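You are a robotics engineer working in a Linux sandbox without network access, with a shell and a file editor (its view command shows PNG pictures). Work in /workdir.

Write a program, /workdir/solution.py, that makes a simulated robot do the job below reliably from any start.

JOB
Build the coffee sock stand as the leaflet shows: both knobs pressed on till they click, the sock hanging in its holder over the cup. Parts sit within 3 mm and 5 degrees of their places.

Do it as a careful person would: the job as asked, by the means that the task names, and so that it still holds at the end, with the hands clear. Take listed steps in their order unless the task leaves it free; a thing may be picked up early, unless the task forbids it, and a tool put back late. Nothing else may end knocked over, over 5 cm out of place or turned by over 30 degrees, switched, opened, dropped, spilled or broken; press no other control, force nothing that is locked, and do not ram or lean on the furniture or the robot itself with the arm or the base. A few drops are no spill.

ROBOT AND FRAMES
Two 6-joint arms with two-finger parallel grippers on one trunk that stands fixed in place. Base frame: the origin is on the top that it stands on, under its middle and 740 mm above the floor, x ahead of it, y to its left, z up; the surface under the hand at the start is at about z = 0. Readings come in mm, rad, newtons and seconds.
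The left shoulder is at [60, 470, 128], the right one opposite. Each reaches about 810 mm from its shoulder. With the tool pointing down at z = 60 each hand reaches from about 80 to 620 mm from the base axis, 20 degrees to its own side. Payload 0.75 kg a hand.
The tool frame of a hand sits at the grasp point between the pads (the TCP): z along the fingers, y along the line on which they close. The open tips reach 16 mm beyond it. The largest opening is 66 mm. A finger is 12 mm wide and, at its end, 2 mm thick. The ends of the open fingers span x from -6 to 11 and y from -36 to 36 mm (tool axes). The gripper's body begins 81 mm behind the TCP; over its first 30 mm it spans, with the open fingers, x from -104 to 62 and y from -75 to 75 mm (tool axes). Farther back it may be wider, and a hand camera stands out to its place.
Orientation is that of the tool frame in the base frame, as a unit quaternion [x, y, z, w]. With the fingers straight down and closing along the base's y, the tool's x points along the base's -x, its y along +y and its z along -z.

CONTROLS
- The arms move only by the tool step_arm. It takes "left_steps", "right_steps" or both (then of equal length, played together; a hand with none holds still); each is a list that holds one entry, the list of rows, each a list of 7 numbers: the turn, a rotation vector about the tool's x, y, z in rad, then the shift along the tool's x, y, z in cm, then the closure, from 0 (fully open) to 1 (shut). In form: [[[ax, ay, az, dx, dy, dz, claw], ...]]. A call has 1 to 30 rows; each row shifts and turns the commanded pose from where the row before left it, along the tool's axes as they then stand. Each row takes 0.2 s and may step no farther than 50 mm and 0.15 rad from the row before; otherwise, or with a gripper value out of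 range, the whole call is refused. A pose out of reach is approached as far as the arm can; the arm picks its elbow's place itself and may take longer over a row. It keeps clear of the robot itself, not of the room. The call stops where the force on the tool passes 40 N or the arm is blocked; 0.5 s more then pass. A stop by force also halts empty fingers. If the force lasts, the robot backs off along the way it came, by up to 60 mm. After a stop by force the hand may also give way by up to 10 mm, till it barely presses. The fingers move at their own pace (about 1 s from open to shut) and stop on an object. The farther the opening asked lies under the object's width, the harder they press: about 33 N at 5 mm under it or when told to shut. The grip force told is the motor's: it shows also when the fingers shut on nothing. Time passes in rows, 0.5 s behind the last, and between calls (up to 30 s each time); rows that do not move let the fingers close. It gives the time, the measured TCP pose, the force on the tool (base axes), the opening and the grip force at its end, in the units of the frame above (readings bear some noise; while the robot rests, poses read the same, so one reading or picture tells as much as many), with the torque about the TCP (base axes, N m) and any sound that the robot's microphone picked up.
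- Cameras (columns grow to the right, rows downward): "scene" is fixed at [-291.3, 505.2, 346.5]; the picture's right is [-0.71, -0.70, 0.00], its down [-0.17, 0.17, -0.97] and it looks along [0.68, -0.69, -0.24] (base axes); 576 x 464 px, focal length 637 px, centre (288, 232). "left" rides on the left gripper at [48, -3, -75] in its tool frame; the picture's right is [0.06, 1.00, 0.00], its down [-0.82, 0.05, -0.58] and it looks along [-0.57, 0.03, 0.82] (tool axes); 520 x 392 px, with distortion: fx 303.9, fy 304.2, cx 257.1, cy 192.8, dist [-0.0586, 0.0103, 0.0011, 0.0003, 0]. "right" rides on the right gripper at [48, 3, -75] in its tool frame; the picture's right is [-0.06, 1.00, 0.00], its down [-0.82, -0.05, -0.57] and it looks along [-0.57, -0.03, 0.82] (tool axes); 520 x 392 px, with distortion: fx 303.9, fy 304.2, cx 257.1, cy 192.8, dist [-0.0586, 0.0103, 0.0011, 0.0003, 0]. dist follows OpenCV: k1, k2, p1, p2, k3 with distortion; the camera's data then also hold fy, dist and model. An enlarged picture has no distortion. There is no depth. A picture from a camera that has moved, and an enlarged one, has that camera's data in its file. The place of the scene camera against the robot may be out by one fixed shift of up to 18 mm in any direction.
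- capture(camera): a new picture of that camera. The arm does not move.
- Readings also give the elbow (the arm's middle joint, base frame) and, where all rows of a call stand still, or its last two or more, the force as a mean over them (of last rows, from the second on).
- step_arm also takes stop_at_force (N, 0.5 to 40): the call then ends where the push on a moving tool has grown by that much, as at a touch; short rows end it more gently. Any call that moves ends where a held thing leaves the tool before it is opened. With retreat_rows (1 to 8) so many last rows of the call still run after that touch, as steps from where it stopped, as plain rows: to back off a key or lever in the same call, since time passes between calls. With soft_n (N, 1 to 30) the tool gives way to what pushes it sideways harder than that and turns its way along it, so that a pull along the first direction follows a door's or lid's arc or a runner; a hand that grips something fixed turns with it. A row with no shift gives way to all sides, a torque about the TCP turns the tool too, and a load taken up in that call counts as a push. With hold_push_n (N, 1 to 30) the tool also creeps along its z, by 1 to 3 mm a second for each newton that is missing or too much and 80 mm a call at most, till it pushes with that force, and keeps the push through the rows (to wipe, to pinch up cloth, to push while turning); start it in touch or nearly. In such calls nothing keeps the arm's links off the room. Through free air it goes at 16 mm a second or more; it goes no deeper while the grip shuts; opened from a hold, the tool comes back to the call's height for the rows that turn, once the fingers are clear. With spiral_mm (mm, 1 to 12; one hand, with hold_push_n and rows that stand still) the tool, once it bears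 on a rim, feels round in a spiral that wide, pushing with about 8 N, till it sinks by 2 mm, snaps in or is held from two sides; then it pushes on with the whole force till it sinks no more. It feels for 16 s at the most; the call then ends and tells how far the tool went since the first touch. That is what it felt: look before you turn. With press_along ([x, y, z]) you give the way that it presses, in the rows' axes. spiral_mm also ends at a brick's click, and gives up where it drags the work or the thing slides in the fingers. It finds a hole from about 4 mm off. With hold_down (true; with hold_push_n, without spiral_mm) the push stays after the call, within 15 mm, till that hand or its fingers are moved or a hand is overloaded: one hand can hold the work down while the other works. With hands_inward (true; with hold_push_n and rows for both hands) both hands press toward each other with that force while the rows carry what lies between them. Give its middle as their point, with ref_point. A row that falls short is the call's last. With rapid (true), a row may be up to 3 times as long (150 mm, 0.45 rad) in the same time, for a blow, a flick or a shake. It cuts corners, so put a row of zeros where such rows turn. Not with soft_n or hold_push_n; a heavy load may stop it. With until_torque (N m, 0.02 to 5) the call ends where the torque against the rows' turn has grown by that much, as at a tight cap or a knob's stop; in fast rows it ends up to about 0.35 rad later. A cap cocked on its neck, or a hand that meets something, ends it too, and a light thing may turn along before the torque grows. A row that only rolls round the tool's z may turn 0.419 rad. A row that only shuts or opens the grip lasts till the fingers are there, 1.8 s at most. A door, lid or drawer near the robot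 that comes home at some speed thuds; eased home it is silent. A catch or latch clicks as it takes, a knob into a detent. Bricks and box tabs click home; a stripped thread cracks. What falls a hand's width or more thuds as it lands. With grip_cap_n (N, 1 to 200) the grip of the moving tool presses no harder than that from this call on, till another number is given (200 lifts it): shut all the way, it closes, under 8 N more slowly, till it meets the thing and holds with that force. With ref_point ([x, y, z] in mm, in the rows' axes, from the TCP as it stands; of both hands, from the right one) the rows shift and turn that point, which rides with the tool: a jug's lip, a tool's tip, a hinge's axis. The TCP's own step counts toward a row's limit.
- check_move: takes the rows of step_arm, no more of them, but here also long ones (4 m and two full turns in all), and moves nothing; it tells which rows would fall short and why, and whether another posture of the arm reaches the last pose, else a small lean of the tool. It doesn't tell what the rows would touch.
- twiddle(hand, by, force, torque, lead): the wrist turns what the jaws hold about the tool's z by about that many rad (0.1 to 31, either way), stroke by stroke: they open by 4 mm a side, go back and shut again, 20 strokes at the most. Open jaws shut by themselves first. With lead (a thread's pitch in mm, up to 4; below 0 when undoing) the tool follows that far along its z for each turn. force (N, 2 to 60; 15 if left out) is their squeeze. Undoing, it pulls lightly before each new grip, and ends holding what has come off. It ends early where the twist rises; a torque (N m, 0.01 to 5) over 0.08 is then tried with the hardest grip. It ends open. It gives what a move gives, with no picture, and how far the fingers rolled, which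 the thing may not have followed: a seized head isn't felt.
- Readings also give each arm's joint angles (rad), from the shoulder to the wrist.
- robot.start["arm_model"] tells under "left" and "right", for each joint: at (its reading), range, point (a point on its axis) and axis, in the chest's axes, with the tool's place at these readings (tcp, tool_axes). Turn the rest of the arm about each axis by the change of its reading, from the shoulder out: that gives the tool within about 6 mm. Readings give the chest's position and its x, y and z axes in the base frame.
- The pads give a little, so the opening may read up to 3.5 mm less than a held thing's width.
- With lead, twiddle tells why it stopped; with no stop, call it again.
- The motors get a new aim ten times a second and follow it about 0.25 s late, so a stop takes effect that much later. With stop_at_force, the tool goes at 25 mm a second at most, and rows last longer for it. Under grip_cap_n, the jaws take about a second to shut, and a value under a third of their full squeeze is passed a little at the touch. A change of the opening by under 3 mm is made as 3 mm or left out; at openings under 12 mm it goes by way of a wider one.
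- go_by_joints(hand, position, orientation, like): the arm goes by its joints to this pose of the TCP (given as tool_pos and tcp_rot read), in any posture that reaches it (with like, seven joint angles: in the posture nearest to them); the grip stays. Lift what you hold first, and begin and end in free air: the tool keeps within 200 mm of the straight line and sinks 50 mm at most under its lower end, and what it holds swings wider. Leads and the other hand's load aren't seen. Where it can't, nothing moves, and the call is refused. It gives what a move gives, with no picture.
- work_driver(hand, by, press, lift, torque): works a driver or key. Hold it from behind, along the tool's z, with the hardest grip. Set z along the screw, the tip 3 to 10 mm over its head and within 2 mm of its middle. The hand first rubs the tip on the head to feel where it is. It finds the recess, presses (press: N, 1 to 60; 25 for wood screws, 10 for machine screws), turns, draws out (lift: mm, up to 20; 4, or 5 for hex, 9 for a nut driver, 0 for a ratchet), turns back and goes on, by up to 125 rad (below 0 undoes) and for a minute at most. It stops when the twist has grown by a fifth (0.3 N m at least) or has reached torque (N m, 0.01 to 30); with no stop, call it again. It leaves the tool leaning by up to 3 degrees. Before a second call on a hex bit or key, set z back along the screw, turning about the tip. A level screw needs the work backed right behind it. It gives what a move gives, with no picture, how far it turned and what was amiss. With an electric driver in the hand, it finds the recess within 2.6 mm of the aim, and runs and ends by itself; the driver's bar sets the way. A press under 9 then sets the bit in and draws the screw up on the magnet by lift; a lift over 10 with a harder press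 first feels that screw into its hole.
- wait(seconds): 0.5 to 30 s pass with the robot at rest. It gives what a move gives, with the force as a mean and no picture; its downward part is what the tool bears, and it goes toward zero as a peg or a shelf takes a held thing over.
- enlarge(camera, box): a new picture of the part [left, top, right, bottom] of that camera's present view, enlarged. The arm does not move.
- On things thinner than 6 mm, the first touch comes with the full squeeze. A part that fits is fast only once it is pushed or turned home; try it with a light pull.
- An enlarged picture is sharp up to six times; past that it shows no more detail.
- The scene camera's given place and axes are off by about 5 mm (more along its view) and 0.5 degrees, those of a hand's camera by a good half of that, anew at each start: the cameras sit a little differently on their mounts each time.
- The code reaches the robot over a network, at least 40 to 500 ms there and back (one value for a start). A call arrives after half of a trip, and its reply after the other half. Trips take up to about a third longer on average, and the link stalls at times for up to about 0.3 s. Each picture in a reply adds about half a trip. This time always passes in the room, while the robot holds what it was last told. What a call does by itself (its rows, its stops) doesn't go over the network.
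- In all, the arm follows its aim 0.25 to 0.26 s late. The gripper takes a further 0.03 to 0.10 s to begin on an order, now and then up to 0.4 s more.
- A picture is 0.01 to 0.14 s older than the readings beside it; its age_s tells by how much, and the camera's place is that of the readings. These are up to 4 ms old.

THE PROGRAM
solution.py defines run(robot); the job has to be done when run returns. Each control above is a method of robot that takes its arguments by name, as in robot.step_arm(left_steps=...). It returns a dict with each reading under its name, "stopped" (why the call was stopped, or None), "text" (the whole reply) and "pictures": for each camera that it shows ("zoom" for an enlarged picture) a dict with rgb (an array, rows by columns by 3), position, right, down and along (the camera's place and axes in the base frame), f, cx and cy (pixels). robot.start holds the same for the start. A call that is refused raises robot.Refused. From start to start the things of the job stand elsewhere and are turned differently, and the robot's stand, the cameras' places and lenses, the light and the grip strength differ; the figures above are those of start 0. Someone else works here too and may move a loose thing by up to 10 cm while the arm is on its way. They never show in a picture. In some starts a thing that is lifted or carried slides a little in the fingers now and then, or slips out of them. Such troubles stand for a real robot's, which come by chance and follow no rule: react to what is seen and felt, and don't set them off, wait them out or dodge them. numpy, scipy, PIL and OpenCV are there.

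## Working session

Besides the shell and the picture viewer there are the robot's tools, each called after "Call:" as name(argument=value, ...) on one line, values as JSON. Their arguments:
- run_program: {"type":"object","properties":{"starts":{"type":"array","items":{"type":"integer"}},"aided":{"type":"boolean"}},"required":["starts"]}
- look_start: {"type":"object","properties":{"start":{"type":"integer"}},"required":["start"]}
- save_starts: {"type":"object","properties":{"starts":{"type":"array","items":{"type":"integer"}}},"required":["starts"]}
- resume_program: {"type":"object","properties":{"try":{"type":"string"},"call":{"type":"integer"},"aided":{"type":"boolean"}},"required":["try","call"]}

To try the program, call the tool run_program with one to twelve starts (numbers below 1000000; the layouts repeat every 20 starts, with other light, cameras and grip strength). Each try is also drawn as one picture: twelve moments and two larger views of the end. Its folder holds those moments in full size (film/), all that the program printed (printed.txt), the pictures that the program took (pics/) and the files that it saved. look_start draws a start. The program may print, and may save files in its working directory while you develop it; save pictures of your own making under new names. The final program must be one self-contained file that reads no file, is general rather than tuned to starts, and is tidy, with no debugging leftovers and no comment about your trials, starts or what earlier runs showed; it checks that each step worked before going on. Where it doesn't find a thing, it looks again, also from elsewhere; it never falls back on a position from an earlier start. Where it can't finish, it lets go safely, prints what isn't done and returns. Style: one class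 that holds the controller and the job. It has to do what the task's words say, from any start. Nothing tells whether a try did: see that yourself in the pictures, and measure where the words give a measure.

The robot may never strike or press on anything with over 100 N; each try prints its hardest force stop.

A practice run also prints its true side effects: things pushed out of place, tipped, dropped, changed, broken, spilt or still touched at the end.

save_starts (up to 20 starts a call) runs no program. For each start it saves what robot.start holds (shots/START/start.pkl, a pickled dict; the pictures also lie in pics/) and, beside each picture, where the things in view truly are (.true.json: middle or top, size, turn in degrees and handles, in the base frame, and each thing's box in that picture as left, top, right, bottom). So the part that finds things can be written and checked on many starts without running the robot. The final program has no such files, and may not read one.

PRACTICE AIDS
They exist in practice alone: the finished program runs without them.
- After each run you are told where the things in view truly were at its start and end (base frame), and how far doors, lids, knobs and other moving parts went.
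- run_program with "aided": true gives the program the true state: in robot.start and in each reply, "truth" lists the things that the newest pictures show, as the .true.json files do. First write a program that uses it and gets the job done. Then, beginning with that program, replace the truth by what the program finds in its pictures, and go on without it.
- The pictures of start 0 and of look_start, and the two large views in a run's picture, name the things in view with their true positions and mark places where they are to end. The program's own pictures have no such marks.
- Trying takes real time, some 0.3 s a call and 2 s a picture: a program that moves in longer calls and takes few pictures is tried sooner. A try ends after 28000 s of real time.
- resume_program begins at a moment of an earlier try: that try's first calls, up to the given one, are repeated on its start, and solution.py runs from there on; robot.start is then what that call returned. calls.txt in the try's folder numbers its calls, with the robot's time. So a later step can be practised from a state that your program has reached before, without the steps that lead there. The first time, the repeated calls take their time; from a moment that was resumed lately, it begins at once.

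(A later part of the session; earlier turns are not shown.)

```bash
cd /workdir/work/src; cat 50_core.py
```

```text
# ---------------------------------------------------------------------------
# The controller and the job
# ---------------------------------------------------------------------------

FRICTION = np.array([2.0, 9.0, 5.0, 3.0, 3.0, 4.0]) / 1000     # half of each joint's dead band, rad
STIFFNESS = np.array([43.0, 265.0, 227.0, 10.4, 37.0, 10.4]) * 1000     # N mm per rad
JERK = np.array([0.9, 3.0, 1.5, 1.5, 1.5, 2.0]) / 1000         # how far off a joint stops, rad
SHOULDER = np.eye(6)[1]
STAND_OFF = 60.0        # from where a hand goes straight for a thing, mm
OFFSET = np.radians([0.8, 0.8, 0.8, 3.0, 1.5, 3.0])            # how far off a joint may read
WOBBLE = np.radians([0.08, 0.12, 0.12, 0.35, 0.25, 0.35])      # and how much that changes as it moves


class StandBuilder:
    """One Kalman filter holds the errors of both arms' joints and cameras and the poses of all
    things; every look at a thing improves them all. Moves are planned on that model.
    A step that goes wrong raises RuntimeError."""

    def __init__(self, robot):
        self.robot = robot
        self.cover = np.zeros((0, 0))
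        self.things, self.heard = [], ""
        self.floors, self.fixtures = [(TABLE, np.eye(4))], [(MAST, np.eye(4))]
        self.left, self.right = self.arms = [make_arm(robot.start, hand) for hand in HANDS]
        self.note(robot.start)
        for arm in self.arms:
            picture = robot.start["pictures"][arm.name]
            read = pose(robot.start[f"{arm.name}_tool_pos"],
                        Rotation.from_quat(robot.start[f"{arm.name}_tcp_rot"]).as_matrix())
            arm.mount, arm.lens = inverse(read) @ camera_pose(picture), picture
            arm.aim, arm.side, arm.closure = arm.read.copy(), np.zeros(6), 0.0
            arm.offset, arm.wobble, arm.load = np.zeros(6), np.zeros(6), None
            arm.offset_at, arm.wobble_at = self.claim(OFFSET), self.claim(WOBBLE)
            arm.shoulder_at, arm.mount_at = self.claim([3.0] * 3), self.claim([0.005] * 3 + [2.5] * 3)
            inward = -np.sign(arm.shoulder[1]) * 45
            arm.rest = pose(arm.shoulder + 230 * direction(inward) + 200 * UP, tool_axes(inward, 80))

    # ----- what is known -----

    def claim(self, spreads):
        """Adds unknowns to the filter and gives their place in it."""
        size = len(self.cover)
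        self.cover = block_diag(self.cover, np.diag(np.square(spreads)))
        return slice(size, len(self.cover))

    def add(self, name, frame):
        thing = Bag(name=name, **vars(KINDS[name]), skin=skin(KINDS[name].shape), at=self.claim([0.0] * 6), seat=None)
        self.things.append(thing)
        self.suppose(thing, frame)
        return thing

    def suppose(self, thing, frame, arm=None, slack=20.0, height=1.0, lean=0.3, spin=15.0):
        """Forgets what was seen of a thing and takes it to be about there, in that hand or at rest."""
        thing.arm, thing.pose = arm, inverse(self.tool(arm)) @ frame if arm else frame
        self.cover[thing.at, :] = self.cover[:, thing.at] = 0
        self.loosen(thing, slack, height, lean, spin)

    def loosen(self, thing, slack, height, lean, spin):
        """Allows for a thing having moved by about so much: mm across and up, degrees of lean and spin."""
        frame = self.where(thing)
        back = np.linalg.inv(frame_twists(frame, self.tool(thing.arm)[:3, 3] if thing.arm else frame[:3, 3]))
        own = back * [*np.radians([lean, lean, spin]), slack, slack, height]
        self.cover[thing.at, thing.at] += own @ own.T

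    def angles(self, arm):
        return arm.read + arm.offset + arm.wobble

    def tool(self, arm):
        return chain(arm, self.angles(arm)).tool

    def where(self, thing):
        return self.tool(thing.arm) @ thing.pose if thing.arm else thing.pose

    def outline(self, thing):
        return carry(self.where(thing), thing.skin)

    def other(self, arm):
        return self.right if arm is self.left else self.left

    def slopes(self, arm, thing):
        """How each unknown turns and shifts the thing as this hand's camera sees it."""
        frame = self.where(thing)
        pivot, slopes = frame[:3, 3], np.zeros((6, len(self.cover)))
        if thing.at:
            slopes[:, thing.at] = frame_twists(frame, pivot)
        slopes[:, arm.mount_at] = -frame_twists(self.tool(arm) @ arm.mount, pivot)
        for mover, sign in ((arm, -1), (thing.arm, 1)):
            if mover:
                joints = chain(mover, self.angles(mover))
                for at in (mover.offset_at, mover.wobble_at):
                    slopes[:, at] += sign * twists(joints.axes, joints.points, pivot)
                slopes[3:, mover.shoulder_at] += sign * np.eye(3)
        return slopes

    def learn(self, arm, thing, fit):
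        """Takes a fit into the filter, unless it lies too far from what was expected."""
        frame, slopes = self.where(thing), self.slopes(arm, thing)
        middle = np.vstack([edges.points for edges in fit.found]).mean(0)
        sight = middle - (self.tool(arm) @ arm.mount)[:3, 3]
        lever = frame_twists(pose(middle), frame[:3, 3])
        bias = block_diag(np.eye(3) * 0.004 ** 2, np.eye(3) * 0.15 ** 2 + np.outer(sight, sight) * 0.007 ** 2)
        miss = np.concatenate([turn_vector(fit.pose @ inverse(frame)), fit.pose[:3, 3] - frame[:3, 3]])
        spread = slopes @ self.cover @ slopes.T + fit.cover + lever @ bias @ lever.T
        fit.surprise, fit.off = miss @ np.linalg.solve(spread, miss), miss
        if fit.surprise > 35:
            return False
        gain = np.linalg.solve(spread, slopes @ self.cover).T
        self.cover = self.cover - gain @ spread @ gain.T
        change = gain @ miss
        for each in self.arms:
            each.offset = each.offset + change[each.offset_at]
            each.wobble = each.wobble + change[each.wobble_at]
            each.shoulder = each.shoulder + change[each.shoulder_at]
            each.mount = nudged(each.mount, change[each.mount_at])
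        for each in self.things:
            each.pose = nudged(each.pose, change[each.at])
        return True

    def shake(self, arm, amount):
        """Lets the changing part of an arm's errors fade from memory."""
        kept, at = np.exp(-amount), arm.wobble_at
        arm.wobble = arm.wobble * kept
        self.cover[at, :] *= kept
        self.cover[:, at] *= kept
        self.cover[at, at] += np.diag((1 - kept ** 2) * WOBBLE ** 2)

    def bodies(self, but=()):
        """Shape and pose of all that stands on the floors, except these things and arms."""
        skipped = {id(each) for each in but}
        bodies = self.fixtures + [(each.shape, self.where(each)) for each in self.things if id(each) not in skipped]
        for arm in self.arms:
            if id(arm) not in skipped:
                joints = chain(arm, self.angles(arm))
                bodies += [(PALM + fingers(arm.width), joints.tool), (links(joints), np.eye(4))]
        return bodies

    # ----- looking -----

    def picture(self, arm, points=None):
        """A picture from the hand's camera, enlarged on these points where that gains anything."""
        if points is not None:
            whole = camera_view(arm.lens, self.tool(arm) @ arm.mount)
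            pixels = np.clip(project(whole, points), 0, whole.size)
            sharpest = whole.focal[0] / np.linalg.norm(points.mean(0) - whole.eye) / 3.5
            size = whole.size * max(1 / 6, sharpest, *((np.ptp(pixels, axis=0) + 10) / whole.size))
            if size[0] < 0.8 * whole.size[0]:
                corner = np.clip((pixels.min(0) + pixels.max(0) - size) / 2, 0.5, whole.size - size - 0.5)
                box = [float(v) for v in (*corner, *(corner + size))]
                return self.robot.enlarge(camera=arm.name, box=box)["pictures"]["zoom"]
        return self.robot.capture(camera=arm.name)["pictures"][arm.name]

    def doubt(self, arm, thing):
        """How far the thing may lean, be turned and be shifted from where this camera expects it."""
        slopes = self.slopes(arm, thing)
        spread = 3 * np.sqrt(np.diag(slopes @ self.cover @ slopes.T))
        return Bag(lean=np.degrees(spread[:2].max()) + 1, spin=np.degrees(spread[2]) + 1, slack=spread[3:].max() + 1)

    def measure(self, arm, thing, pictures, needed=0.45):
        """Fits a thing in pictures that this hand has just taken; true if it is there."""
        views = [make_view(picture, self.tool(arm) @ arm.mount) for picture in pictures]
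        others = self.bodies([thing] if thing.at else self.arms)
        doubt, guess = self.doubt(arm, thing), self.where(thing)
        fit = fit_shape(views, thing.shape, guess, others, min(doubt.slack, 6), doubt.lean, doubt.spin)
        if doubt.slack > 4 and fit.support < 0.8:
            guess = slide_shape(views[0], thing.shape, guess, others, min(doubt.slack, 60))[1]
            guess = fit_shape(views, thing.shape, guess, others, 6, doubt.lean, doubt.spin).pose
            second = fit_shape(views, thing.shape, guess, others, min(doubt.slack, 6), doubt.lean, doubt.spin)
            fit = max(fit, second, key=lambda each: each.support * each.count)
        fit.views, self.fit = views, fit
        return fit.support > needed and fit.count > 20 and self.learn(arm, thing, fit)

    def follow(self, arm, thing, pictures):
        """Measures a thing; if it is not where it was, allows for its having moved a little."""
        if self.measure(arm, thing, pictures):
            return True
        known = self.cover.copy()
        self.loosen(thing, *((4, 4, 6, 6) if thing.arm else (6, 1, 1, 6)))
        if self.measure(arm, thing, pictures, 0.6):
            return True
        self.cover = known
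        return False

    def shows(self, arm, thing):
        """Whether enough of a thing should be in this hand's view to measure it."""
        view = camera_view(arm.lens, self.tool(arm) @ arm.mount)
        return len(visible_edges(view, thing.shape, self.where(thing), self.bodies([thing]), 2.0).points) > 30

    def watch(self, arm, things, points):
        """Measures those things that show in one picture, enlarged on the points; true if all do."""
        shown = [thing for thing in things if self.shows(arm, thing)]
        pictures = [self.picture(arm, points)] if shown else []
        return sum(self.follow(arm, thing, pictures) for thing in shown) == len(things)

    def look(self, arm, thing):
        return self.watch(arm, [thing], around(self.outline(thing), self.doubt(arm, thing).slack + 5))

    def measure_fingers(self, arm, picture):
        """The fingers in a picture tell how the camera sits on the hand."""
        own = Bag(name="fingers", shape=fingers(arm.width), pose=np.eye(4), arm=arm, at=None)
        return self.measure(arm, own, [picture])

    # ----- moving -----

    def note(self, reply):
        for arm in self.arms:
            arm.read = arm.zero + arm.sense * np.array(reply[f"{arm.name}_joint angles"])[JOINTS]
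            arm.width = max(reply[f"{arm.name}_gripper_width"], 0.0)
            arm.force = np.array(reply[f"{arm.name}_contact_force"], float)
        self.reply, self.heard = reply, self.heard + str(reply.get("heard", ""))

    def send(self, arm, aims, **options):
        """Runs the arm through these aims for its joints."""
        for first in range(0, len(aims), 30):
            part, before = aims[first:first + 30], arm.read
            rows = rows_through([chain(arm, aim).tool for aim in (arm.aim, *part)], arm.closure)
            self.note(self.robot.step_arm(**{f"{arm.name}_steps": [rows]}, **options))
            self.shake(arm, 0.02 + 2 * np.linalg.norm(arm.read - before))
            arm.aim = part[-1]
            if self.reply["stopped"]:
                arm.aim, arm.side = arm.read.copy(), np.zeros(6)
                raise RuntimeError(f"the {arm.name} arm was stopped: {self.reply['stopped']}")

    def steer(self, arm, path):
        """Follows a path of true joint angles, each joint's aim leading by its friction."""
        aims, aim, last = [], arm.aim, self.angles(arm)
        for angles in path:
            side = np.clip(arm.side + (angles - last) / 0.0015, -1, 1)
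            aim = aim + angles - last + FRICTION * (side - arm.side)
            aims.append(aim)
            last, arm.side = angles, side
        self.send(arm, aims + aims[-1:])

    def glide(self, arm, goal, pace=15.0):
        """Moves the tool on a straight line, by about pace mm a row."""
        path = [arm_angles(arm, frame) for frame in line(self.tool(arm), goal, pace)]
        if min(joint_room(arm, angles) for angles in path) < -0.09:
            raise RuntimeError(f"the {arm.name} hand does not reach there")
        self.steer(arm, path)

    def settle(self, arm, goal, within, points=((0, 0, 0),), hover=0.0):
        """Brings these points of the tool to their places at the goal, by as few joints as will do,
        for each one sticks and slips. With hover, the tool stays about so far above, lined up for
        its shoulder alone to lower it. True if that is met within so many mm."""
        for _ in range(10):
            now, lever = self.angles(arm), self.lever(arm)
            joints = chain(arm, now + SHOULDER * hover / lever)
            spots, share = carry(joints.tool, points), len(points) ** -0.5
            miss = np.concatenate([share * (carry(goal, points) - spots).ravel(),
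                                   20 * turn_vector(goal @ inverse(joints.tool)), [0]])
            slopes = np.vstack([*(share * twists(joints.axes, joints.points, spot)[3:] for spot in spots),
                                20 * joints.axes.T, SHOULDER * lever * (0.15 if hover else 0)])
            moves = []
            for used in (list(each) for count in range(7) for each in combinations(range(6), count)):
                move = np.zeros(6)
                move[used] = np.linalg.lstsq(slopes[:, used], miss, rcond=None)[0]
                left, move[1] = miss - slopes @ move, 0 if hover else move[1]
                if not move.any() and np.linalg.norm(left[:-4]) < within and left @ left < 4 * within ** 2:
                    return True
                jerk = JERK * (move != 0) + 0.2 * FRICTION * (move * arm.side < 0)
                moves.append((left @ left + np.sum((slopes * jerk) ** 2), move))
            move = min(moves, key=lambda each: each[0])[1]
            if not move.any():
                return True
            self.steer(arm, sweep(arm, [now, now + move], 6.0))
        return False

    def lever(self, arm):
        return np.linalg.norm((self.tool(arm)[:3, 3] - arm.shoulder)[:2])

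    def sink(self, arm, depth, spare):
        """Lowers the tool by its shoulder alone, the aim running ahead by spare mm at most."""
        bottom, before = self.tool(arm)[2, 3] - depth, self.tool(arm)[2, 3]
        while depth > 1 and spare > 0:
            now, step = self.angles(arm), min(depth + 0.5, 6.0)
            self.steer(arm, [now + SHOULDER * share * step / self.lever(arm) for share in (0.33, 0.67, 1)])
            if arm.aim[1] - arm.read[1] > 2 * FRICTION[1] or self.tool(arm)[2, 3] < before - 2:
                spare -= step - (depth - (self.tool(arm)[2, 3] - bottom))
            depth = self.tool(arm)[2, 3] - bottom

    def relax(self, arm):
        """Takes back whatever push the arm has built up."""
        lead = np.clip(arm.aim - arm.read, -FRICTION, FRICTION)
        arm.side = lead / FRICTION
        self.send(arm, list(np.linspace(arm.aim, arm.read + lead, 4)[1:]))

    def set_width(self, arm, width):
        closure = float(np.clip(1 - width / OPEN_WIDTH, 0, 1))
        if closure != arm.closure:
            arm.closure = closure
            self.send(arm, [arm.aim] * 7)

    def gaps(self, arm, path, width=None, load=None, but=()):
        """The least gaps of the arm, with a load (thing, pose in the hand), to the floors and to all else."""
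        points = skin(PALM + fingers(arm.width if width is None else width))
        margins = np.clip(0.1 * (5 - points[:, 2]), 0, 8)
        if load:
            points = np.vstack([points, carry(load[1], load[0].skin)])
            margins, but = np.concatenate([margins, np.zeros(len(load[0].skin))]), [*but, load[0]]
        swept = []
        for angles in path:
            joints = chain(arm, angles)
            swept += [carry(joints.tool, points), link_middles(joints)]
        swept, margins = np.vstack(swept), np.tile(np.concatenate([margins, LINK_RADII]), len(path))
        return [min(np.min(distances(shape, frame, swept) - margins) for shape, frame in bodies)
                for bodies in (self.floors, self.bodies([arm, *but]))]

    def travel(self, arm, goal):
        """Takes the tool to a pose by a way that keeps clear of everything."""
        load = (arm.load, arm.load.pose) if arm.load else None
        start, end = self.angles(arm), arm_angles(arm, goal)
        needed = min(21.0, *self.gaps(arm, [start, end], load=load)) - 1
        for share in (1.0, 0.5):
            for stops in ways(arm, start, end):
                if min(self.gaps(arm, sweep(arm, stops, 20.0), load=load)) >= min(needed, share * needed):
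                    return self.steer(arm, sweep(arm, stops, 25.0, eased=True))
        raise RuntimeError(f"the {arm.name} arm finds no free way")

    def take_view(self, arm, points, but=(), distance=230.0, dip=50.0, aside=0.0, keep_off=20.0):
        """Brings the hand's camera to where it sees these points about so, past its own fingers."""
        spot, points = (points.min(0) + points.max(0)) / 2, points[::1 + len(points) // 80]
        ahead = heading(spot - arm.shoulder) + aside
        others, best = self.bodies([arm, *but]), (np.inf, None, None)
        choices = [(abs(aside) / 60 + abs(steeper) / 20 + 2 * np.log(farther) + abs(raised - 10) / 60 + 0.2 * (width == 0),
                    aside, steeper, farther, raised, width)
                   for aside in range(-120, 121, 15) for steeper in (0, -10, 10, -20, 20) for farther in (1, 1.2, 1.5)
                   for raised in (3, 10, 17) for width in (OPEN_WIDTH, 0)]
        for cost, aside, steeper, farther, raised, width in sorted(choices):
            if cost >= best[0]:
                break
            axes = tool_axes(ahead + aside, dip + steeper + 35 - raised)
            eye = spot - distance * farther * direction(ahead + aside, dip + steeper)
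            tool = pose(eye - axes @ arm.mount[:3, 3], axes)
            angles, view = arm_angles(arm, tool), camera_view(arm.lens, tool @ arm.mount)
            if joint_room(arm, angles) < 0.05:
                continue
            depth = cast([*others, (fingers(width), tool)], eye, unit(points - eye))[0]
            cost += 6 * np.mean((depth < np.linalg.norm(points - eye, axis=1) - 3) | ~inside(view, project(view, points), 10))
            if cost < best[0] and min(self.gaps(arm, [angles], width)) > keep_off:
                best = cost, tool, width
        if best[1] is None:
            raise RuntimeError(f"the {arm.name} hand finds no place to look from")
        self.set_width(arm, best[2])
        self.travel(arm, best[1])
```

```bash
cd /workdir/work/src; cat 70_hands.py 80_job.py; cd ..; cat harness.py x_base.py x_res.py
```

```text
    # ----- taking and setting down -----

    def plan(self, thing, start, goals, rise):
        """The easiest arm, grasp and goal for taking a thing from the start to one of the goals."""
        known = {}

        def once(rate, arm, tool, lift):
            key = (rate, arm.name, lift, (tool.round(2) + 0.0).tobytes())
            if key not in known:
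                known[key] = rate(arm, tool, lift)
            return known[key]

        def stops(tool, lift):
            return [tool, shifted(tool, lift * UP), tool @ pose((0, 0, -STAND_OFF))]

        def effort(arm, tool, lift):
            return strain(arm, tool) + 0.2 * sum(strain(arm, stop) for stop in stops(tool, lift)[1:])

        def risk(arm, tool, lift):
            path = [arm_angles(arm, stop) for stop in (*stops(tool, lift), tool @ pose((0, 0, -STAND_OFF / 2)))]
            floor, rest = self.gaps(arm, path, thing.opening, but=[thing, self.other(arm)])
            return np.inf if min(floor, rest) < 0.3 else 6 * max(0.0, 1 - rest / 15) ** 2

        choices = []
        for arm in self.arms:
            for hold in thing.grasps:
                take = (arm, start @ hold.pose, thing.lift)
                if once(effort, *take) < np.inf:
                    for goal in goals:
                        put = (arm, goal @ hold.pose, rise)
                        choices.append((hold.cost + 0.6 * once(effort, *take) + once(effort, *put), take, put, hold, goal))
        best = Bag(cost=np.inf)
        for cost, take, put, hold, goal in sorted(choices, key=lambda each: each[0]):
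            if cost >= best.cost:
                break
            cost += once(risk, *take)
            if cost < best.cost and cost + once(risk, *put) < best.cost:
                best = Bag(cost=cost + once(risk, *put), arm=take[0], hold=hold.pose, goal=goal)
        return best

    def room(self, thing, frame):
        """How far a thing would be from all others if it stood there."""
        points = carry(frame, thing.skin)
        return min(distances(shape, place, points).min() for shape, place in self.bodies([thing, *self.arms]))

    def stop_over(self, thing, goals, rise):
        """The best plan for setting a thing down turned, so that the next grasp takes it to a goal."""
        best, middle = Bag(total=np.inf), self.outline(thing).mean(0)
        for shift in ((0, 0, 0), *(30 * direction(a) for a in range(0, 360, 90))):
            for spin in range(0, 360, 30):
                via = shifted(turned(thing.pose, np.radians(spin) * UP, middle), shift)
                if self.room(thing, via) > 12 and self.level(carry(via, thing.skin)) == self.level(self.outline(thing)):
                    onward = self.plan(thing, via, goals, rise).cost
                    if onward < best.total:
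                        first = self.plan(thing, thing.pose, [via], thing.lift)
                        first.total = first.cost + onward
                        best = min(best, first, key=lambda each: each.total)
            if best.total < 4:
                break
        return best

    def level(self, points):
        """The height of the floor under the lowest of these points; nan if they straddle a board's edge."""
        foot = points[points[:, 2] < points[:, 2].min() + 2] * [1, 1, 0] + UP * BOARD_TOP / 2
        gaps = np.min([distances(shape, frame, foot) for shape, frame in self.floors[1:]], 0)
        return BOARD_TOP if gaps.max() < -4 else 0.0 if gaps.min() > 8 else np.nan

    def take(self, arm, thing, hold):
        """Grips a thing and lifts it free."""
        self.set_width(arm, thing.opening)
        expected = thing.pose
        self.travel(arm, thing.pose @ hold @ pose((0, 0, -STAND_OFF)))
        if not self.look(arm, thing) or np.abs(self.outline(thing) - carry(expected, thing.skin)).max() > 15:
            raise RuntimeError(f"the {thing.name} is no longer where it was")
        self.glide(arm, thing.pose @ hold @ pose((0, 0, -thing.near - 3)))
        if not self.look(arm, thing):
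            raise RuntimeError(f"the {thing.name} is no longer where it was")
        self.settle(arm, thing.pose @ hold @ pose((0, 0, -thing.near)), 2.0)
        self.glide(arm, thing.pose @ hold @ pose((0, 0, -2)), 5)
        self.settle(arm, thing.pose @ hold, 1.5)
        self.set_width(arm, 0)
        if abs(arm.width - thing.width) > 4:
            raise RuntimeError(f"the fingers missed the {thing.name}")
        self.relax(arm)
        held = inverse(self.tool(arm)) @ thing.pose
        held[1, 3] -= carry(held, hold[:3, 3])[1]
        self.suppose(thing, self.tool(arm) @ held, arm, slack=1.5, height=1.5, lean=2, spin=3)
        arm.load, top = thing, shifted(self.tool(arm), thing.lift * UP)
        self.glide(arm, top, 8)
        if self.tool(arm)[2, 3] < top[2, 3] - 5:
            self.glide(arm, top, 8)
        self.check_hold(arm)

    def check_hold(self, arm):
        """Measures how the load sits in the hand."""
        thing = arm.load
        if abs(arm.width - thing.width) > 7:
            raise RuntimeError(f"the {thing.name} has slipped out of the fingers")
        self.loosen(thing, 0.3, 0.3, 0.3, 0.3)
        return self.look(arm, thing)

    def let_go(self, arm, frame):
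        """Opens the fingers on a load that now rests there, and draws the hand back."""
        thing, arm.load = arm.load, None
        self.relax(arm)
        self.suppose(thing, frame, slack=1.5, height=1.0, lean=0.7, spin=3)
        self.set_width(arm, thing.opening)
        self.glide(arm, self.tool(arm) @ pose((0, 0, -STAND_OFF)), 10)

    def set_down(self, arm, frame):
        """Puts the load down there on a floor."""
        thing = arm.load
        self.travel(arm, shifted(frame, thing.lift * UP) @ inverse(thing.pose))
        self.check_hold(arm)
        self.glide(arm, shifted(frame, 6 * UP) @ inverse(thing.pose), 8)
        self.sink(arm, self.where(thing)[2, 3] - frame[2, 3] + 4, 5)
        self.let_go(arm, shifted(frame, (self.where(thing) - frame)[:3, 3] * [1, 1, 0]))

    def press(self, arm):
        """Pushes straight down, harder and harder, till there is a click."""
        joints, start = chain(arm, self.angles(arm)), arm.aim
        per_newton = -twists(joints.axes, joints.points, joints.tool[:3, 3])[5] / STIFFNESS
        self.heard = ""
        try:
            for force in range(4, 37, 3):
                self.send(arm, list(np.linspace(arm.aim, start + force * per_newton, 4)[1:]))
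                if self.clicked():
                    break
                drift = (self.tool(arm) - joints.tool)[:3, 3] * [1, 1, 0]
                start = start + 0.7 * (arm_angles(arm, shifted(self.tool(arm), -drift)) - self.angles(arm))
        except RuntimeError:
            return self.clicked()
        self.relax(arm)
        return self.clicked()

    def clicked(self):
        return "snap" in self.heard or "click" in self.heard

    # ----- the job -----

    def place(self, seat):
        """Where a part is to rest: its place on the base, shifted as the parts that guide it are."""
        base = upright(self.base.pose)
        goal, guides = base @ seat.pose, [each for each in seat.on if each.name == seat.on[0].name and each.seat]
        for guide in guides:
            level = UP * (seat.pose[2, 3] - guide.seat.pose[2, 3])
            goal = shifted(goal, (carry(guide.pose, level) - carry(base @ guide.seat.pose, level)) / len(guides))
        return goal

    def misfit(self, thing, seat):
        """How far a thing is beside and over its place (mm), and how far it leans and is turned (degrees)."""
        off = inverse(self.place(seat)) @ self.where(thing)
        spin = 0.0 if thing.spins == AROUND else abs(wrap(yaw_of(off), 360 / len(thing.spins)))
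        return Bag(beside=np.hypot(off[0, 3], off[1, 3]), over=np.max((carry(off, seat.keys) - seat.keys)[:, 2]),
                   lean=tilt_of(off), spin=spin)

    def seat_load(self, arm, seat, spin):
        """Lines the load up over its place, with the other hand looking on, and lowers it in."""
        thing, eye = arm.load, self.other(arm)

        def goal(height):
            place = self.place(seat) @ pose(yaw=spin)
            return shifted(place, height * UP) @ inverse(thing.pose)

        def zone():
            points = np.vstack([carry(goal(height) @ thing.pose, thing.skin) for height in (0, thing.entry + 12)]
                               + [self.outline(under) for under in seat.on])
            keys = carry(self.place(seat), seat.keys)
            return points[np.linalg.norm(points[:, None] - keys, axis=2).min(1) < seat.zone]

        self.travel(arm, goal(seat.rise))
        self.check_hold(arm)
        self.take_view(eye, zone(), [thing, *seat.on], seat.distance, seat.dip, keep_off=35)
        zoom = around(zone(), 10)
        for attempt in range(8):
            self.watch(eye, [*seat.on, thing], zoom)
            self.glide(arm, goal(thing.entry + 12), 8)
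            self.watch(arm, [*seat.on, thing], zoom)
            for _ in range(4):
                met = self.settle(arm, goal(thing.entry), seat.within, carry(thing.pose, seat.keys), hover=7)
                before = carry(self.where(thing), seat.keys)
                self.watch(eye, [thing], zoom)
                if met and np.abs(carry(self.where(thing), seat.keys) - before)[:, :2].max() < seat.within:
                    break
            self.sink(arm, self.misfit(thing, seat).over - thing.entry + 6, 9)
            self.loosen(thing, 0.3, 1.0, 0.3, 0.3)
            self.watch(eye, [thing], zoom)
            if self.misfit(thing, seat).over < max(thing.entry - 3, 2.5):
                break
            self.relax(arm)
            self.glide(arm, goal(thing.entry + 25), 8)
            self.check_hold(arm)
        else:
            raise RuntimeError(f"the {thing.name} does not go into its place")
        if thing.name == "knob":
            self.press(arm)
        elif self.misfit(thing, seat).over > 3:
            self.glide(arm, goal(1), 4)
            self.sink(arm, self.misfit(thing, seat).over + 1.5, 5)
        self.watch(eye, [thing], zoom)
        self.let_go(arm, self.place(seat) @ pose(yaw=spin))
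        thing.seat = seat
        self.watch(eye, [*seat.on, thing], zoom)
        self.misfit(thing, seat)
        self.travel(eye, eye.rest)

    def install(self, thing, seat):
        for _ in range(3):
            arm = min(self.arms, key=lambda each: np.linalg.norm(thing.pose[:3, 3] - each.shoulder))
            self.take_view(arm, self.outline(thing), [thing])
            self.look(arm, thing)
            goals = [self.place(seat) @ pose(yaw=spin) for spin in thing.spins]
            plan = self.plan(thing, thing.pose, goals, seat.rise)
            first = self.stop_over(thing, goals, seat.rise) if plan.cost > 7 else Bag(total=np.inf)
            if first.total + 2 < plan.cost:
                self.take(first.arm, thing, first.hold)
                self.set_down(first.arm, first.goal)
            elif plan.cost < np.inf:
                self.take(plan.arm, thing, plan.hold)
                self.seat_load(plan.arm, seat, yaw_of(inverse(self.place(seat)) @ plan.goal))
                return self.travel(plan.arm, plan.arm.rest)
        raise RuntimeError(f"no way to take the {thing.name} to its place")

    def seats(self):
        """The leaflet's steps after the base: each part with its place on the base and what it rests on."""
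        def seat(place, on, rise, zone, keys=((0, 0, 0),), yaw=0.0, within=0.5, distance=220.0, dip=35.0):
            return Bag(pose=pose(place, yaw=yaw), on=on, rise=rise, keys=np.array(keys, float),
                       zone=zone, within=within, distance=distance, dip=dip)

        top, ends = BASE_TOP + POST_SHOULDER, (SPAN, -SPAN)
        return [*((post, seat((x, 0, BASE_TOP), [self.base], 43, 70, [(0, 0, -TENON)]))
                  for post, x in zip(self.posts, ends)),
                (self.cup, seat((0, 0, BASE_TOP), [self.base], 31, 85, yaw=HANDLE_TURN, within=1.2)),
                (self.holder, seat((0, 0, top), self.posts, 50, 52, [(x, 0, 0) for x in ends], distance=250, dip=25)),
                *((knob, seat((x, 0, top + HOLDER_THICK), [post, self.holder], 38, 52, distance=190, dip=20))
                  for knob, post, x in zip(self.knobs, self.posts, ends)),
                (self.sock, seat((0, 0, top + HOLDER_THICK), [self.holder], 122, 105, yaw=HANDLE_TURN, distance=250))]

# ======================= development harness =======================
import pickle, time, traceback, json
np.set_printoptions(precision=1,suppress=True,linewidth=220)
LOG=open('log.txt','w',buffering=1)
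def P(*a): print(*a,file=LOG)
def truth_poses(things):
    out={}
    for t in things or []:
        if 'size' not in t: continue
        c=np.array(t['centre'],float); n=t['name']; y=t['yaw']
        if n=='sock stand base': out['base']=pose(c-[0,0,18],yaw=y)
        if n=='turned post': out.setdefault('posts',[]).append(pose(c-[0,0,91],yaw=y))
        if n=='post knob': out.setdefault('knobs',[]).append(pose(c-[0,0,13.8],yaw=y))
        if n=='sock holder': out['holder']=pose(c-[0,0,6],yaw=y)
        if n=='little enamel cup': out['cup']=pose(c-[0,0,29]-18.5*direction(y),yaw=y)
        if n=='coffee sock': out['sock']=pose(c+[0,0,39]-33.5*direction(y),yaw=y)
        if n=='post board': out['pboard']=pose(c*[1,1,0],yaw=y)
        if n=='sock board': out['sboard']=pose(c*[1,1,0],yaw=y)
    return out
def fmt(T): return '(%.1f %.1f %.1f) y%.1f t%.1f'%(*T[:3,3],yaw_of(T),tilt_of(T))
class Spy:
    def __init__(s,robot): s.r=robot; s.start=robot.start; s.n=0; s.truth=robot.start.get('truth')
    def __getattr__(s,name):
        def call(**kw):
            r=getattr(s.r,name)(**kw); s.n+=1
            if r.get('truth'): s.truth=r['truth']
            return r
        return call
class Dev(StandBuilder):
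    keep=True
    def __init__(s,robot): s.kept=[]; s.sent=[]; super().__init__(Spy(robot))
    def measure(s,arm,thing,pictures,*a,**k):
        t=time.time(); before=s.where(thing); d=s.doubt(arm,thing); ok=super().measure(arm,thing,pictures,*a,**k); f=s.fit
        tr=[ (x['centre'],x['yaw'],x['tilt']) for x in s.robot.truth or [] if thing.name.split()[0] in x['name'] and 'size' in x and 'board' not in x['name'] and np.linalg.norm(np.array(x['centre'][:2])-s.where(thing)[:2,3])<45 and (thing.name.split()[0]!='post' or 'knob' not in x['name']) and (thing.name!='sock' or 'coffee' in x['name'])]
        off=getattr(f,'off',np.zeros(6))
        P('#%d %s %s %s s%.2f n%d sl%.0f su%.0f'%(s.robot.n,arm.name[0].upper(),thing.name,'ok' if ok else 'FAIL',f.support,f.count,d.slack,getattr(f,'surprise',-1)),np.degrees(off[:3]),off[3:],'->',fmt(s.where(thing)),*['T(%d %d %d %d %d)'%(*c,y,tl) for c,y,tl in tr])
        ims=[]
        for v in f.views:
            im=np.ascontiguousarray(v.rgb[:,:,::-1].clip(0,255).astype('uint8')); i=0
            for e in getattr(f,'found',[]):
                n=len(e.pixels)
                if e.view is v:
                    for p,g in zip(e.pixels,f.good[i:i+n]): cv2.circle(im,tuple((p*16).astype(int)),10,(0,255,0) if g else (255,0,255),-1,cv2.LINE_AA,4)
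                i+=n
            ims.append(im)
        cv2.imwrite('m%03d_%s_%s.jpg'%(s.robot.n,arm.name[0],thing.name.replace(' ','')),np.hstack(ims))
        if s.keep: s.kept.append(dict(read={a.name:a.read for a in s.arms},n=s.robot.n,arm=arm.name,name=thing.name,pics=pictures,cam=f.views[0].frame,before=before,fit=f.pose,after=s.where(thing),ok=ok,support=f.support,tool={a.name:s.tool(a) for a in s.arms},width={a.name:a.width for a in s.arms},held=bool(thing.arm)))
        return ok
    def send(s,arm,aims,**o):
        try: super().send(arm,aims,**o)
        finally:
            r=s.reply; s.sent.append((arm.name,arm.aim.copy(),arm.read.copy(),arm.force.copy(),r[arm.name+'_wrist_torque'],chain(arm,arm.read)))
            if not getattr(s,'told',0) and 'click' in r['text']: s.told=1; P(r['text'])
            extra=[(k,v) for k,v in r.items() if not k.startswith(('left','right','chest','time','truth','pictures','text','stopped'))]
            P('  #%d t%.0f %s %d %s'%(s.robot.n,r['time_s'],arm.name[0],len(aims),'<'.join([f.name for f in traceback.extract_stack()[::-1] if f.name not in('send','steer')][:1])),s.tool(arm)[:3,3],'lag',((arm.aim-arm.read)*1000).round().astype(int),'F',arm.force.round().astype(int),'w',arm.width,extra or '',o or '','STOP '+str(r['stopped']) if r['stopped'] else '')
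    def misfit(s,thing,seat):
        m=super().misfit(thing,seat); off=carry(s.where(thing),seat.keys)-carry(s.place(seat),seat.keys)
        P('MISFIT',thing.name,{k:round(float(v),1) for k,v in vars(m).items()},off.ravel()); return m
    def plan(s,thing,*a,**k):
        t=time.time(); p=super().plan(thing,*a,**k)
        if traceback.extract_stack()[-2].name=='stop_over': return p
        if p.cost<np.inf:
            d=lambda T:'az %.0f dip %.0f'%(heading(T[:3,2]),np.degrees(np.arcsin(-T[2,2])))
            P('PLAN',thing.name,p.arm.name,'cost %.1f'%p.cost,d(a[0]@p.hold),arm_angles(p.arm,a[0]@p.hold),d(p.goal@p.hold),arm_angles(p.arm,p.goal@p.hold),'%.1fs'%(time.time()-t))
        else: P('PLAN',thing.name,'none','%.1fs'%(time.time()-t))
        return p
    def save(s,tag):
        d={k:v for k,v in vars(s).items() if k not in('robot','kept','sent','fit','reply')}
        pickle.dump(d,open('state_%s.pkl'%tag,'wb')); P('=== SAVED',tag,'call',s.robot.n)
    def state(s):
        for a in s.arms: P(a.name,'offset',np.degrees(a.offset),'wob',np.degrees(a.wobble),'sh',a.shoulder,'mount',a.mount[:3,3])
        for t in s.things: P('   ',t.name,fmt(s.where(t)))
    def finish(s):
        s.state()
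        pickle.dump(s.sent,open('sent.pkl','wb'))
        if s.keep: pickle.dump(s.kept,open('kept.pkl','wb'))
def seed(s):
    T=truth_poses(s.robot.start['truth'])
    if abs(wrap(yaw_of(T['base'])-19))>90: T['base']=T['base']@pose(yaw=180)
    s.base=s.add('base',T['base']); s.posts=[s.add('post',p) for p in sorted(T['posts'],key=lambda p:p[1,3])]; s.knobs=[s.add('knob',p) for p in T['knobs']]
    s.cup=s.add('cup',T['cup']); s.holder=s.add('holder',T['holder']); s.sock=s.add('sock',T['sock'])
    s.boards=[T['pboard'],T['sboard']]
    s.floors+=[(POST_BOARD,T['pboard']),(SOCK_BOARD,T['sboard'])]
    far=max(carry(f,skin(sh))[:,0].max() for sh,f in [*s.floors[1:],(BASE,T['base'])])
    s.fixtures+=[(CAN,T['sock']),(RAILS,T['holder']),(LEAFLET,pose((far+15,0,0)))]+[(SOCKET,p) for p in T['posts']]
    for t in s.things: s.suppose(t,t.pose,slack=3,spin=5)
    for a in s.arms:
        s.measure_fingers(a,s.robot.start['pictures'][a.name])
    for a in s.arms:
        s.send(a,[arm_angles(a,x) for x in line(s.tool(a),shifted(s.tool(a),UP*40-direction(np.degrees(a.read[0]))*50),15)])
        s.travel(a,a.rest)
    for a in s.arms:
        for daz in (-35,35):
            s.take_view(a,s.outline(s.base),[s.base],270,55,daz)
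            p=s.picture(a); s.measure_fingers(a,p); s.measure(a,s.base,[p])
        s.travel(a,a.rest)
    s.state()
def move_base(s):
    b=s.base.pose; lo,hi=s.boards[1][1,3]+110,s.boards[0][1,3]-100; goal_y=(lo+hi)/2
    a=s.left if b[1,3]>0 else s.right
    dyaw=wrap(19-yaw_of(b),180); az=heading(b[:3,3]-a.shoulder)-dyaw/2
    s.set_width(a,28); s.travel(a,pose(b[:3,3]+UP*100+34.3*direction(az+90),tool_axes(az,90))); s.look(a,s.base); b=s.base.pose
    grip=pose(b[:3,3]+UP*(BASE_TOP+16.5)+34.3*direction(az+90),tool_axes(az,90))
    s.glide(a,shifted(grip,UP*10)); s.settle(a,shifted(grip,UP*7)); s.sink(a,s.tool(a)[2,3]-grip[2,3],4); s.set_width(a,0); s.relax(a)
    s.suppose(s.base,b,a,slack=2,spin=2); s.look(a,s.base)
    for goal in (pose(b[:3,3]+UP*5,b[:3,:3]),pose((235,goal_y,5),b[:3,:3]),pose((235,goal_y,5),yaw=yaw_of(b)+dyaw)):
        s.glide(a,goal@inverse(b)@grip,pace=12); s.suppose(s.base,s.where(s.base),a,slack=3,spin=10,lean=2,height=3); s.look(a,s.base)
    s.glide(a,shifted(s.tool(a),-UP*4))
    s.relax(a); s.suppose(s.base,pose(s.where(s.base)[:3,3]*[1,1,0],yaw=yaw_of(s.where(s.base))),slack=5,spin=5)
    s.set_width(a,28); s.glide(a,shifted(s.tool(a),UP*70)); s.look(a,s.base); s.set_width(a,66); s.travel(a,a.rest)
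def run(robot):
    s=Dev(robot)
    try:
        seed(s); move_base(s); s.steps=s.seats()
        for i,(t,seat) in enumerate(s.steps):
            s.save(i); s.install(t,seat)
    except Exception: P(traceback.format_exc()); print(traceback.format_exc()[-400:])
    s.finish()
def restore(robot,path):
    s=Dev.__new__(Dev); s.kept=[]; s.sent=[]; s.robot=Spy(robot)
    vars(s).update(pickle.load(open(path,'rb')))
    s.robot.n=CALL; s.heard=''
    for t in s.things:
        if t.name in KINDS: vars(t).update(vars(KINDS[t.name])); t.skin=skin(t.shape)
    s.steps=s.seats()
    for t,seat in s.steps:
        if t.seat: t.seat=seat
    s.note(robot.start)
    return s
def run(robot):
    s=restore(robot,STATE)
    try:
        for i,(t,seat) in enumerate(s.steps):
            if not t.seat:
                s.save(i); s.install(t,seat)
    except Exception: P(traceback.format_exc()); print(traceback.format_exc()[-400:])
    s.finish()
```

```bash
cd /workdir/work; cat sim.py t13.py t16.py calib.py dev.py; ls /workdir/runs /workdir/shots
```

```text
from dev import *
exec(open('harness.py').read().replace("LOG=open('log.txt','w',buffering=1)","LOG=sys.stdout"))
class Fake:
    def __init__(s,n): s.start=pickle.load(open(f'/workdir/shots/{n}/start.pkl','rb'))
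def truth(n):
    th={}
    for f in sorted(glob.glob(f'/workdir/shots/{n}/pics/*.true.json')):
        d=json.load(open(f)); d=d if isinstance(d,list) else d.get('things',d)
        for t in d: th[(t['name'],tuple(t['centre']))]=t
    return truth_poses(list(th.values()))
def world(n,x=235,yaw=19,dy=0):
    s=StandBuilder(Fake(n)); T=truth(n)
    gy=(T['sboard'][1,3]+110+T['pboard'][1,3]-100)/2+dy
    s.base=s.add('base',pose((x,gy,0),yaw=yaw)); s.posts=[s.add('post',p) for p in sorted(T['posts'],key=lambda p:p[1,3])]; s.knobs=[s.add('knob',p) for p in T['knobs']]
    s.cup=s.add('cup',T['cup']); s.holder=s.add('holder',T['holder']); s.sock=s.add('sock',T['sock'])
    s.floors+=[(POST_BOARD,T['pboard']),(SOCK_BOARD,T['sboard'])]
    far=max(carry(f,skin(sh))[:,0].max() for sh,f in [*s.floors[1:],(BASE,T['base'])])
    s.fixtures+=[(CAN,T['sboard']@pose((-45,60,110))),(RAILS,T['holder']),(LEAFLET,pose((far+15,0,0)))]+[(SOCKET,p) for p in T['posts']]
    for a in s.arms: a.read=arm_angles(a,a.rest)
    return s
def show(s,t,p):
    if p.cost==np.inf: return 'none'
    d=lambda T:'az%4.0f dip%3.0f'%(heading(T[:3,2]),np.degrees(np.arcsin(-T[2,2])))
    g=[min(s.gaps(p.arm,[arm_angles(p.arm,f@p.hold)],t.opening,but=[t,s.other(p.arm)])[1:]) for f in (t.pose,p.goal)]
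    return '%s %4.1f hold%s %s > %s gaps %3.0f %3.0f q%s'%(p.arm.name[0],p.cost,p.hold[:3,3].round().astype(int),d(t.pose@p.hold),d(p.goal@p.hold),*g,arm_angles(p.arm,p.goal@p.hold).round(1))
def nearest(s,arm,tool,width,but):
    j=chain(arm,arm_angles(arm,tool)); pts=skin(PALM+fingers(width)); m=np.concatenate([np.clip(0.1*(5-pts[:,2]),0,8),LINK_RADII])
    P_=np.vstack([carry(j.tool,pts),link_middles(j)]); best=(1e9,)
    for shape,f in s.bodies([arm,*but]):
        d=distances(shape,f,P_)-m; i=d.argmin()
        if d[i]<best[0]: best=(round(d[i],1),f[:3,3].round(),carry(inverse(tool),P_[i]).round())
    return best
from sim import *
for n in range(20):
    s=world(n); st=s.seats()
    for i,(t,seat) in enumerate(st):
        goals=[s.place(seat)@pose(yaw=a) for a in t.spins]
        p=s.plan(t,t.pose,goals,seat.rise)
        if p.cost>3 or n==0: print(n,t.name,show(s,t,p))
        if p.cost>5 and t.name=='cup':
            t0=time.time(); f=s.stop_over(t,goals,seat.rise); print('    via',round(f.total,1),show(s,t,f) if f.total<np.inf else '',round(time.time()-t0))
        t.pose=s.place(seat); t.seat=seat
from calib import *
def mk(ro=38.0, ri=27.8, zt=6.0, c=1.7, cb=1.7, r0=30.5, z1=-56., r1=24.2, z2=-89., r2=11., r3=4.5, h0=53., h1=101., hz=11.4, hy=11.4, hr=6.0, hs=6.9, ci=3.2, zi=3.):
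    fr=rod((h0,0,hz),(h1,0,hy),1,ORANGE).frame; n=np.hypot(h1-h0,hy-hz)
    return [lathe([(0, -97, CLOTH), (r3, -97, CLOTH), (r2, z2, CLOTH), (r1, z1, CLOTH), (r0, 0, LINING), (ri, 0, LINING), (r1 - 2, z1, LINING), (0, -90, LINING)]),
            lathe([(ri, 0, CLOTH), (ro - cb, 0, CLOTH), (ro, cb, CLOTH), (ro, zt - c, CLOTH), (ro - c, zt, CLOTH),
                   (ri + ci, zt, CLOTH), (ri, zi, LINING), (ri, 0, LINING)]),
            lathe([(0,0,ORANGE),(hr-1,0,ORANGE),(hr,1,ORANGE),(hs,n-1,ORANGE),(hs-1,n,ORANGE),(0,n,ORANGE)],fr)]
K=pickle.load(open('/workdir/runs/020_start8/kept.pkl','rb'))
TR={373:(359,-278,71,-90),376:(359,-278,71,-90),378:(359,-278,71,-90),391:(246,-62,301,-49),407:(250,-71,187,-48),410:(251,-72,187,-48),416:(251,-68,177,-48),420:(247,-68,178,-50),388:(246,-62,301,-49)}
D=[];seen=set()
for k in K:
    if k['name']=='sock' and k['n'] in TR and k['n'] not in seen:
        seen.add(k['n']); t=TR[k['n']]; T=shifted(pose(t[:3],yaw=t[3])@pose((-33.5,0,39)),[1,0,0])
        oth=[(PALM+fingers(k['width'][a]),k['tool'][a]) for a in HANDS]+[(HOLDER,pose((227.5,-40.5,205),yaw=16)),(CAN,pose((359,-244.5,110)))]
        if k['n']==388: T=k['after']
        D.append(([mv(p,k['cam'],T) for p in k['pics']],T,oth))
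n0=len(D); T0=[d[1] for d in D]
D+=data('sock',['015_start3'],[CAN])
par,fits=calib(mk,D,'ri zt c cb r0 z1 r1 z2 r2 r3 h0 h1 hz hy hr hs ci zi'.split(),iters=6)
for (vs,f),T in zip(fits,T0): print(round(f.support,2),(f.pose-T)[:3,3],round(tilt_of(f.pose),1),round(yaw_of(f.pose),1),round(f.fat,2))
ims=[overlay(vs[-1],[f],text='%.2f'%f.support) for vs,f in fits[:n0]]
grid('g.png',[ims[i] for i in (0,2,4,5,7,8)],3)
from shapes_par import *
import inspect
from scipy.spatial import cKDTree
def calib(maker,data,free,iters=5,fixed={},prior=1.0):
    par={k:v.default for k,v in inspect.signature(maker).parameters.items()}; par.update(fixed)
    poses=[d[1] for d in data]
    for it in range(iters):
        H=np.eye(len(free))/prior**2; g=np.zeros(len(free)); sup=[];res=[]; fats=[]; fits=[]
        for i,(vs,_,others) in enumerate(data):
            sh=maker(**par); oth=[(o[0],poses[i]@o[1]) if len(o)==3 else o for o in others]
            oth=[(o[0],poses[i]) if o[1] is None else o for o in others]
            f=fit_shape(vs,sh,poses[i],oth,slack=3,lean=2,spin=2); poses[i]=f.pose; sup.append(f.support); fits.append((vs,f))
            if f.support<0.3: continue
            fats.append(f.fat); JJ=[];KK=[];ww=[];oo=[]
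            for v in vs:
                e=visible_edges(v,sh,f.pose,oth,3.0); pm=v.focal[0]/np.linalg.norm(f.pose[:3,3]-v.eye)
                if len(e.points)<5: continue
                off,sc,hid=match_edges(v,e,int(max(4,pm*(2.5 if it<2 else 1.3)))); gr=max(1,0.2*pm)
                w=sc/(1+(off/gr/(3 if it<2 else 1.5))**2)**2/gr**2; res.append(np.median(np.abs(off[sc>.15]))/pm)
                J=edge_slopes(v,e.points,e.normal,f.pose[:3,3]); K=[]
                gap=max(3.0/pm,1.0)
                P0,_=shape_edges(maker(**par),f.pose,v.eye,gap); dd,i0=cKDTree(P0).query(e.points)
                for k in free:
                    p2=dict(par); p2[k]+=0.004
                    P,Tn=shape_edges(maker(**p2),f.pose,v.eye,gap); d2,idx=cKDTree(P).query(e.points)
                    x=np.sum((project(v,P[idx])-e.pixels)*e.normal,1)/0.004
                    x[(d2>0.05)|(dd>1e-6)]=0
                    K.append(x)
                JJ.append(J);KK.append(np.array(K).T);ww.append(w);oo.append(off)
            J,K,w,off=np.vstack(JJ),np.vstack(KK),np.concatenate(ww),np.concatenate(oo)
            A=J.T@(J*w[:,None])+np.diag([100,100,100,.01,.01,.01]); B=J.T@(K*w[:,None])
            H+=K.T@(K*w[:,None])-B.T@np.linalg.solve(A,B); g+=K.T@(w*off)-B.T@np.linalg.solve(A,J.T@(w*off))
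        dx=np.linalg.solve(H,g); sd=np.sqrt(np.diag(np.linalg.inv(H)))
        for k,x in zip(free,dx): par[k]+=float(x)
        if it in(0,iters-1): print('n %d sup %.3f res %.3f fat %.2f'%(len(data),np.mean(sup),np.mean(res),np.mean(fats)),' '.join('%s=%.2f'%(k,par[k]) for k in free) if it else '')
    print('   sd',{k:round(x,2) for k,x in zip(free,sd.tolist()) if x>0.15})
    return par,fits
def mv(p,cam,at):
    pm=p['f']/np.linalg.norm(at[:3,3]-cam[:3,3]); k=min(1,3.5/pm)
    if k<1:
        p=dict(p); h,w=p['rgb'].shape[:2]; W,Hh=round(w*k),round(h*k); p['rgb']=cv2.resize(p['rgb'],(W,Hh),interpolation=cv2.INTER_AREA)
        p['fy']=p['f']*Hh/h; p['f']=p['f']*W/w; p['cx']*=W/w; p['cy']*=Hh/h
    return make_view(p,cam)
def data(name,runs,extra=[]):
    out=[]
    for r in runs:
        for k in pickle.load(open(f'/workdir/runs/{r}/kept.pkl','rb')):
            if k['name']==name and k['support']>0.25:
                oth=[(PALM+fingers(k['width'][a]),k['tool'][a]) for a in HANDS]
                if name=='post' and r.startswith('013'):
                    if k['n'] not in (73,80,132,136,146,69,128): continue
                    out.append(([mv(p,k['cam'],k['before']) for p in k['pics']],k['fit'] if k['ok'] else k['before'],oth)); continue
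                if name=='base' and r.startswith('013') and k['n']>55: continue
                out.append(([mv(p,k['cam'],k['before']) for p in k['pics']],k['fit'] if k['ok'] else k['before'],oth+[(x,None) for x in extra]))
    return out
if __name__=='__main__':
    R=['015_start3','013_start8']; ims=[]
    for name,mk,free,ex in [('post',make_post,'a b c d e f rb rn rp rt n0 n1 n2 m0 m1 m2 dr cp hp ct',[SOCKET]),('base',make_base,'ro ri h rh L W zb',[]),('holder',make_holder,'ro ri w rh L t',[]),
       ('knob',make_knob,'r1 r2 z2 r3 z3 z4',[]),('cup',make_cup,'zc b0 b1 b2 b3 x3 x4 rr',[]),('sock',make_sock,'ri zt c h0 h1 hz hr hs ci',[CAN])]:
        if len(sys.argv)>1 and name not in sys.argv: continue
        print(name); par,fits=calib(mk,data(name,R,ex),free.split())
        ims+=[cv2.resize(overlay(vs[-1],[f],scale=520/vs[-1].size[0],text='%.2f'%f.support),(520,392)) for vs,f in [fits[i] for i in np.linspace(0,len(fits)-1,8).astype(int)[[3,5,6]]]]
    grid('g.png',ims,3)
import glob, pickle, json, sys, time
import numpy as np, cv2
np.set_printoptions(precision=2,suppress=True,linewidth=200)
def load(upto='99'):
    src=''.join(open(f).read() for f in sorted(glob.glob('/workdir/work/src/*.py')) if f.split('/')[-1][:2]<=upto)
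    g={'__name__':'sol'}; exec(compile(src,'sol','exec'),g); return g
G=load(); globals().update({k:v for k,v in G.items() if not k.startswith('__')})
def overlay(view,fits,scale=1,text=None):
    im=np.ascontiguousarray(view.rgb[:,:,::-1].clip(0,255).astype('uint8'))
    if scale!=1: im=cv2.resize(im,None,fx=scale,fy=scale)
    for f in fits:
        if not hasattr(f,'found'): continue
        i=0
        for e in f.found:
            n=len(e.seen)
            if e.view is view:
                for p,g in zip(e.pixels,f.good[i:i+n]):
                    cv2.circle(im,tuple((((p+.5)*scale-.5)*16).astype(int)),12,(0,255,0) if g else (255,0,255),-1,cv2.LINE_AA,4)
            i+=n
    if text: cv2.putText(im,text,(4,16),0,0.5,(0,255,255),1)
    return im
def grid(out,ims,cols):
    h=max(i.shape[0] for i in ims); w=max(i.shape[1] for i in ims)
    o=[np.pad(i,((0,h-i.shape[0]),(0,w-i.shape[1]),(0,0))) for i in ims]
    while len(o)%cols: o.append(np.zeros((h,w,3),np.uint8))
    cv2.imwrite(out,np.vstack([np.hstack(o[i:i+cols]) for i in range(0,len(o),cols)]))
def truth_poses(things):
    out={}
    for t in things:
        if 'size' not in t: continue
        c=np.array(t['centre'],float); n=t['name']; y=t['yaw']
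        if n=='sock stand base': out['base']=pose(c-[0,0,18],yaw=y)
        if n=='turned post': out.setdefault('posts',[]).append(pose(c-[0,0,91],yaw=y))
        if n=='post knob': out.setdefault('knobs',[]).append(pose(c-[0,0,13.8],yaw=y))
        if n=='sock holder': out['holder']=pose(c-[0,0,6],yaw=y)
        if n=='little enamel cup': out['cup']=pose(c-[0,0,29]-18.5*direction(y),yaw=y)
        if n=='coffee sock': out['sock']=pose(c+[0,0,39]-33.5*direction(y),yaw=y)
        if n=='post board': out['pboard']=pose(c*[1,1,0],yaw=y)
        if n=='sock board': out['sboard']=pose(c*[1,1,0],yaw=y)
        if n=='sock stand leaflet': out['leaflet']=pose(c*[1,1,0],yaw=y)
    return out
def start_truth(s):
    th={}
    for cam in ['scene','left','right']:
        for t in json.load(open(f'/workdir/shots/{s%20}/pics/000_{cam}.true.json'))['things']:
            th[(t['name'],tuple(t.get('centre',[0])))]=t
    return truth_poses(th.values())
/workdir/runs:
002_start1
003_start10
004_start0
005_start0
006_start10
006_start19
006_start4
006_start8
007_start16
007_start4
007_start7
008_start0
008_start5
009_start0
010_start0
011_start0
011_start8
012_start0
012_start8
013_start8
014_start8
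015_start3
016_start1
016_start12
016_start17
016_start5
017_start8
018_start8
019_start8
020_start8

/workdir/shots:
0
1
10
11
12
13
14
15
16
17
18
19
2
3
4
5
6
7
8
9
```

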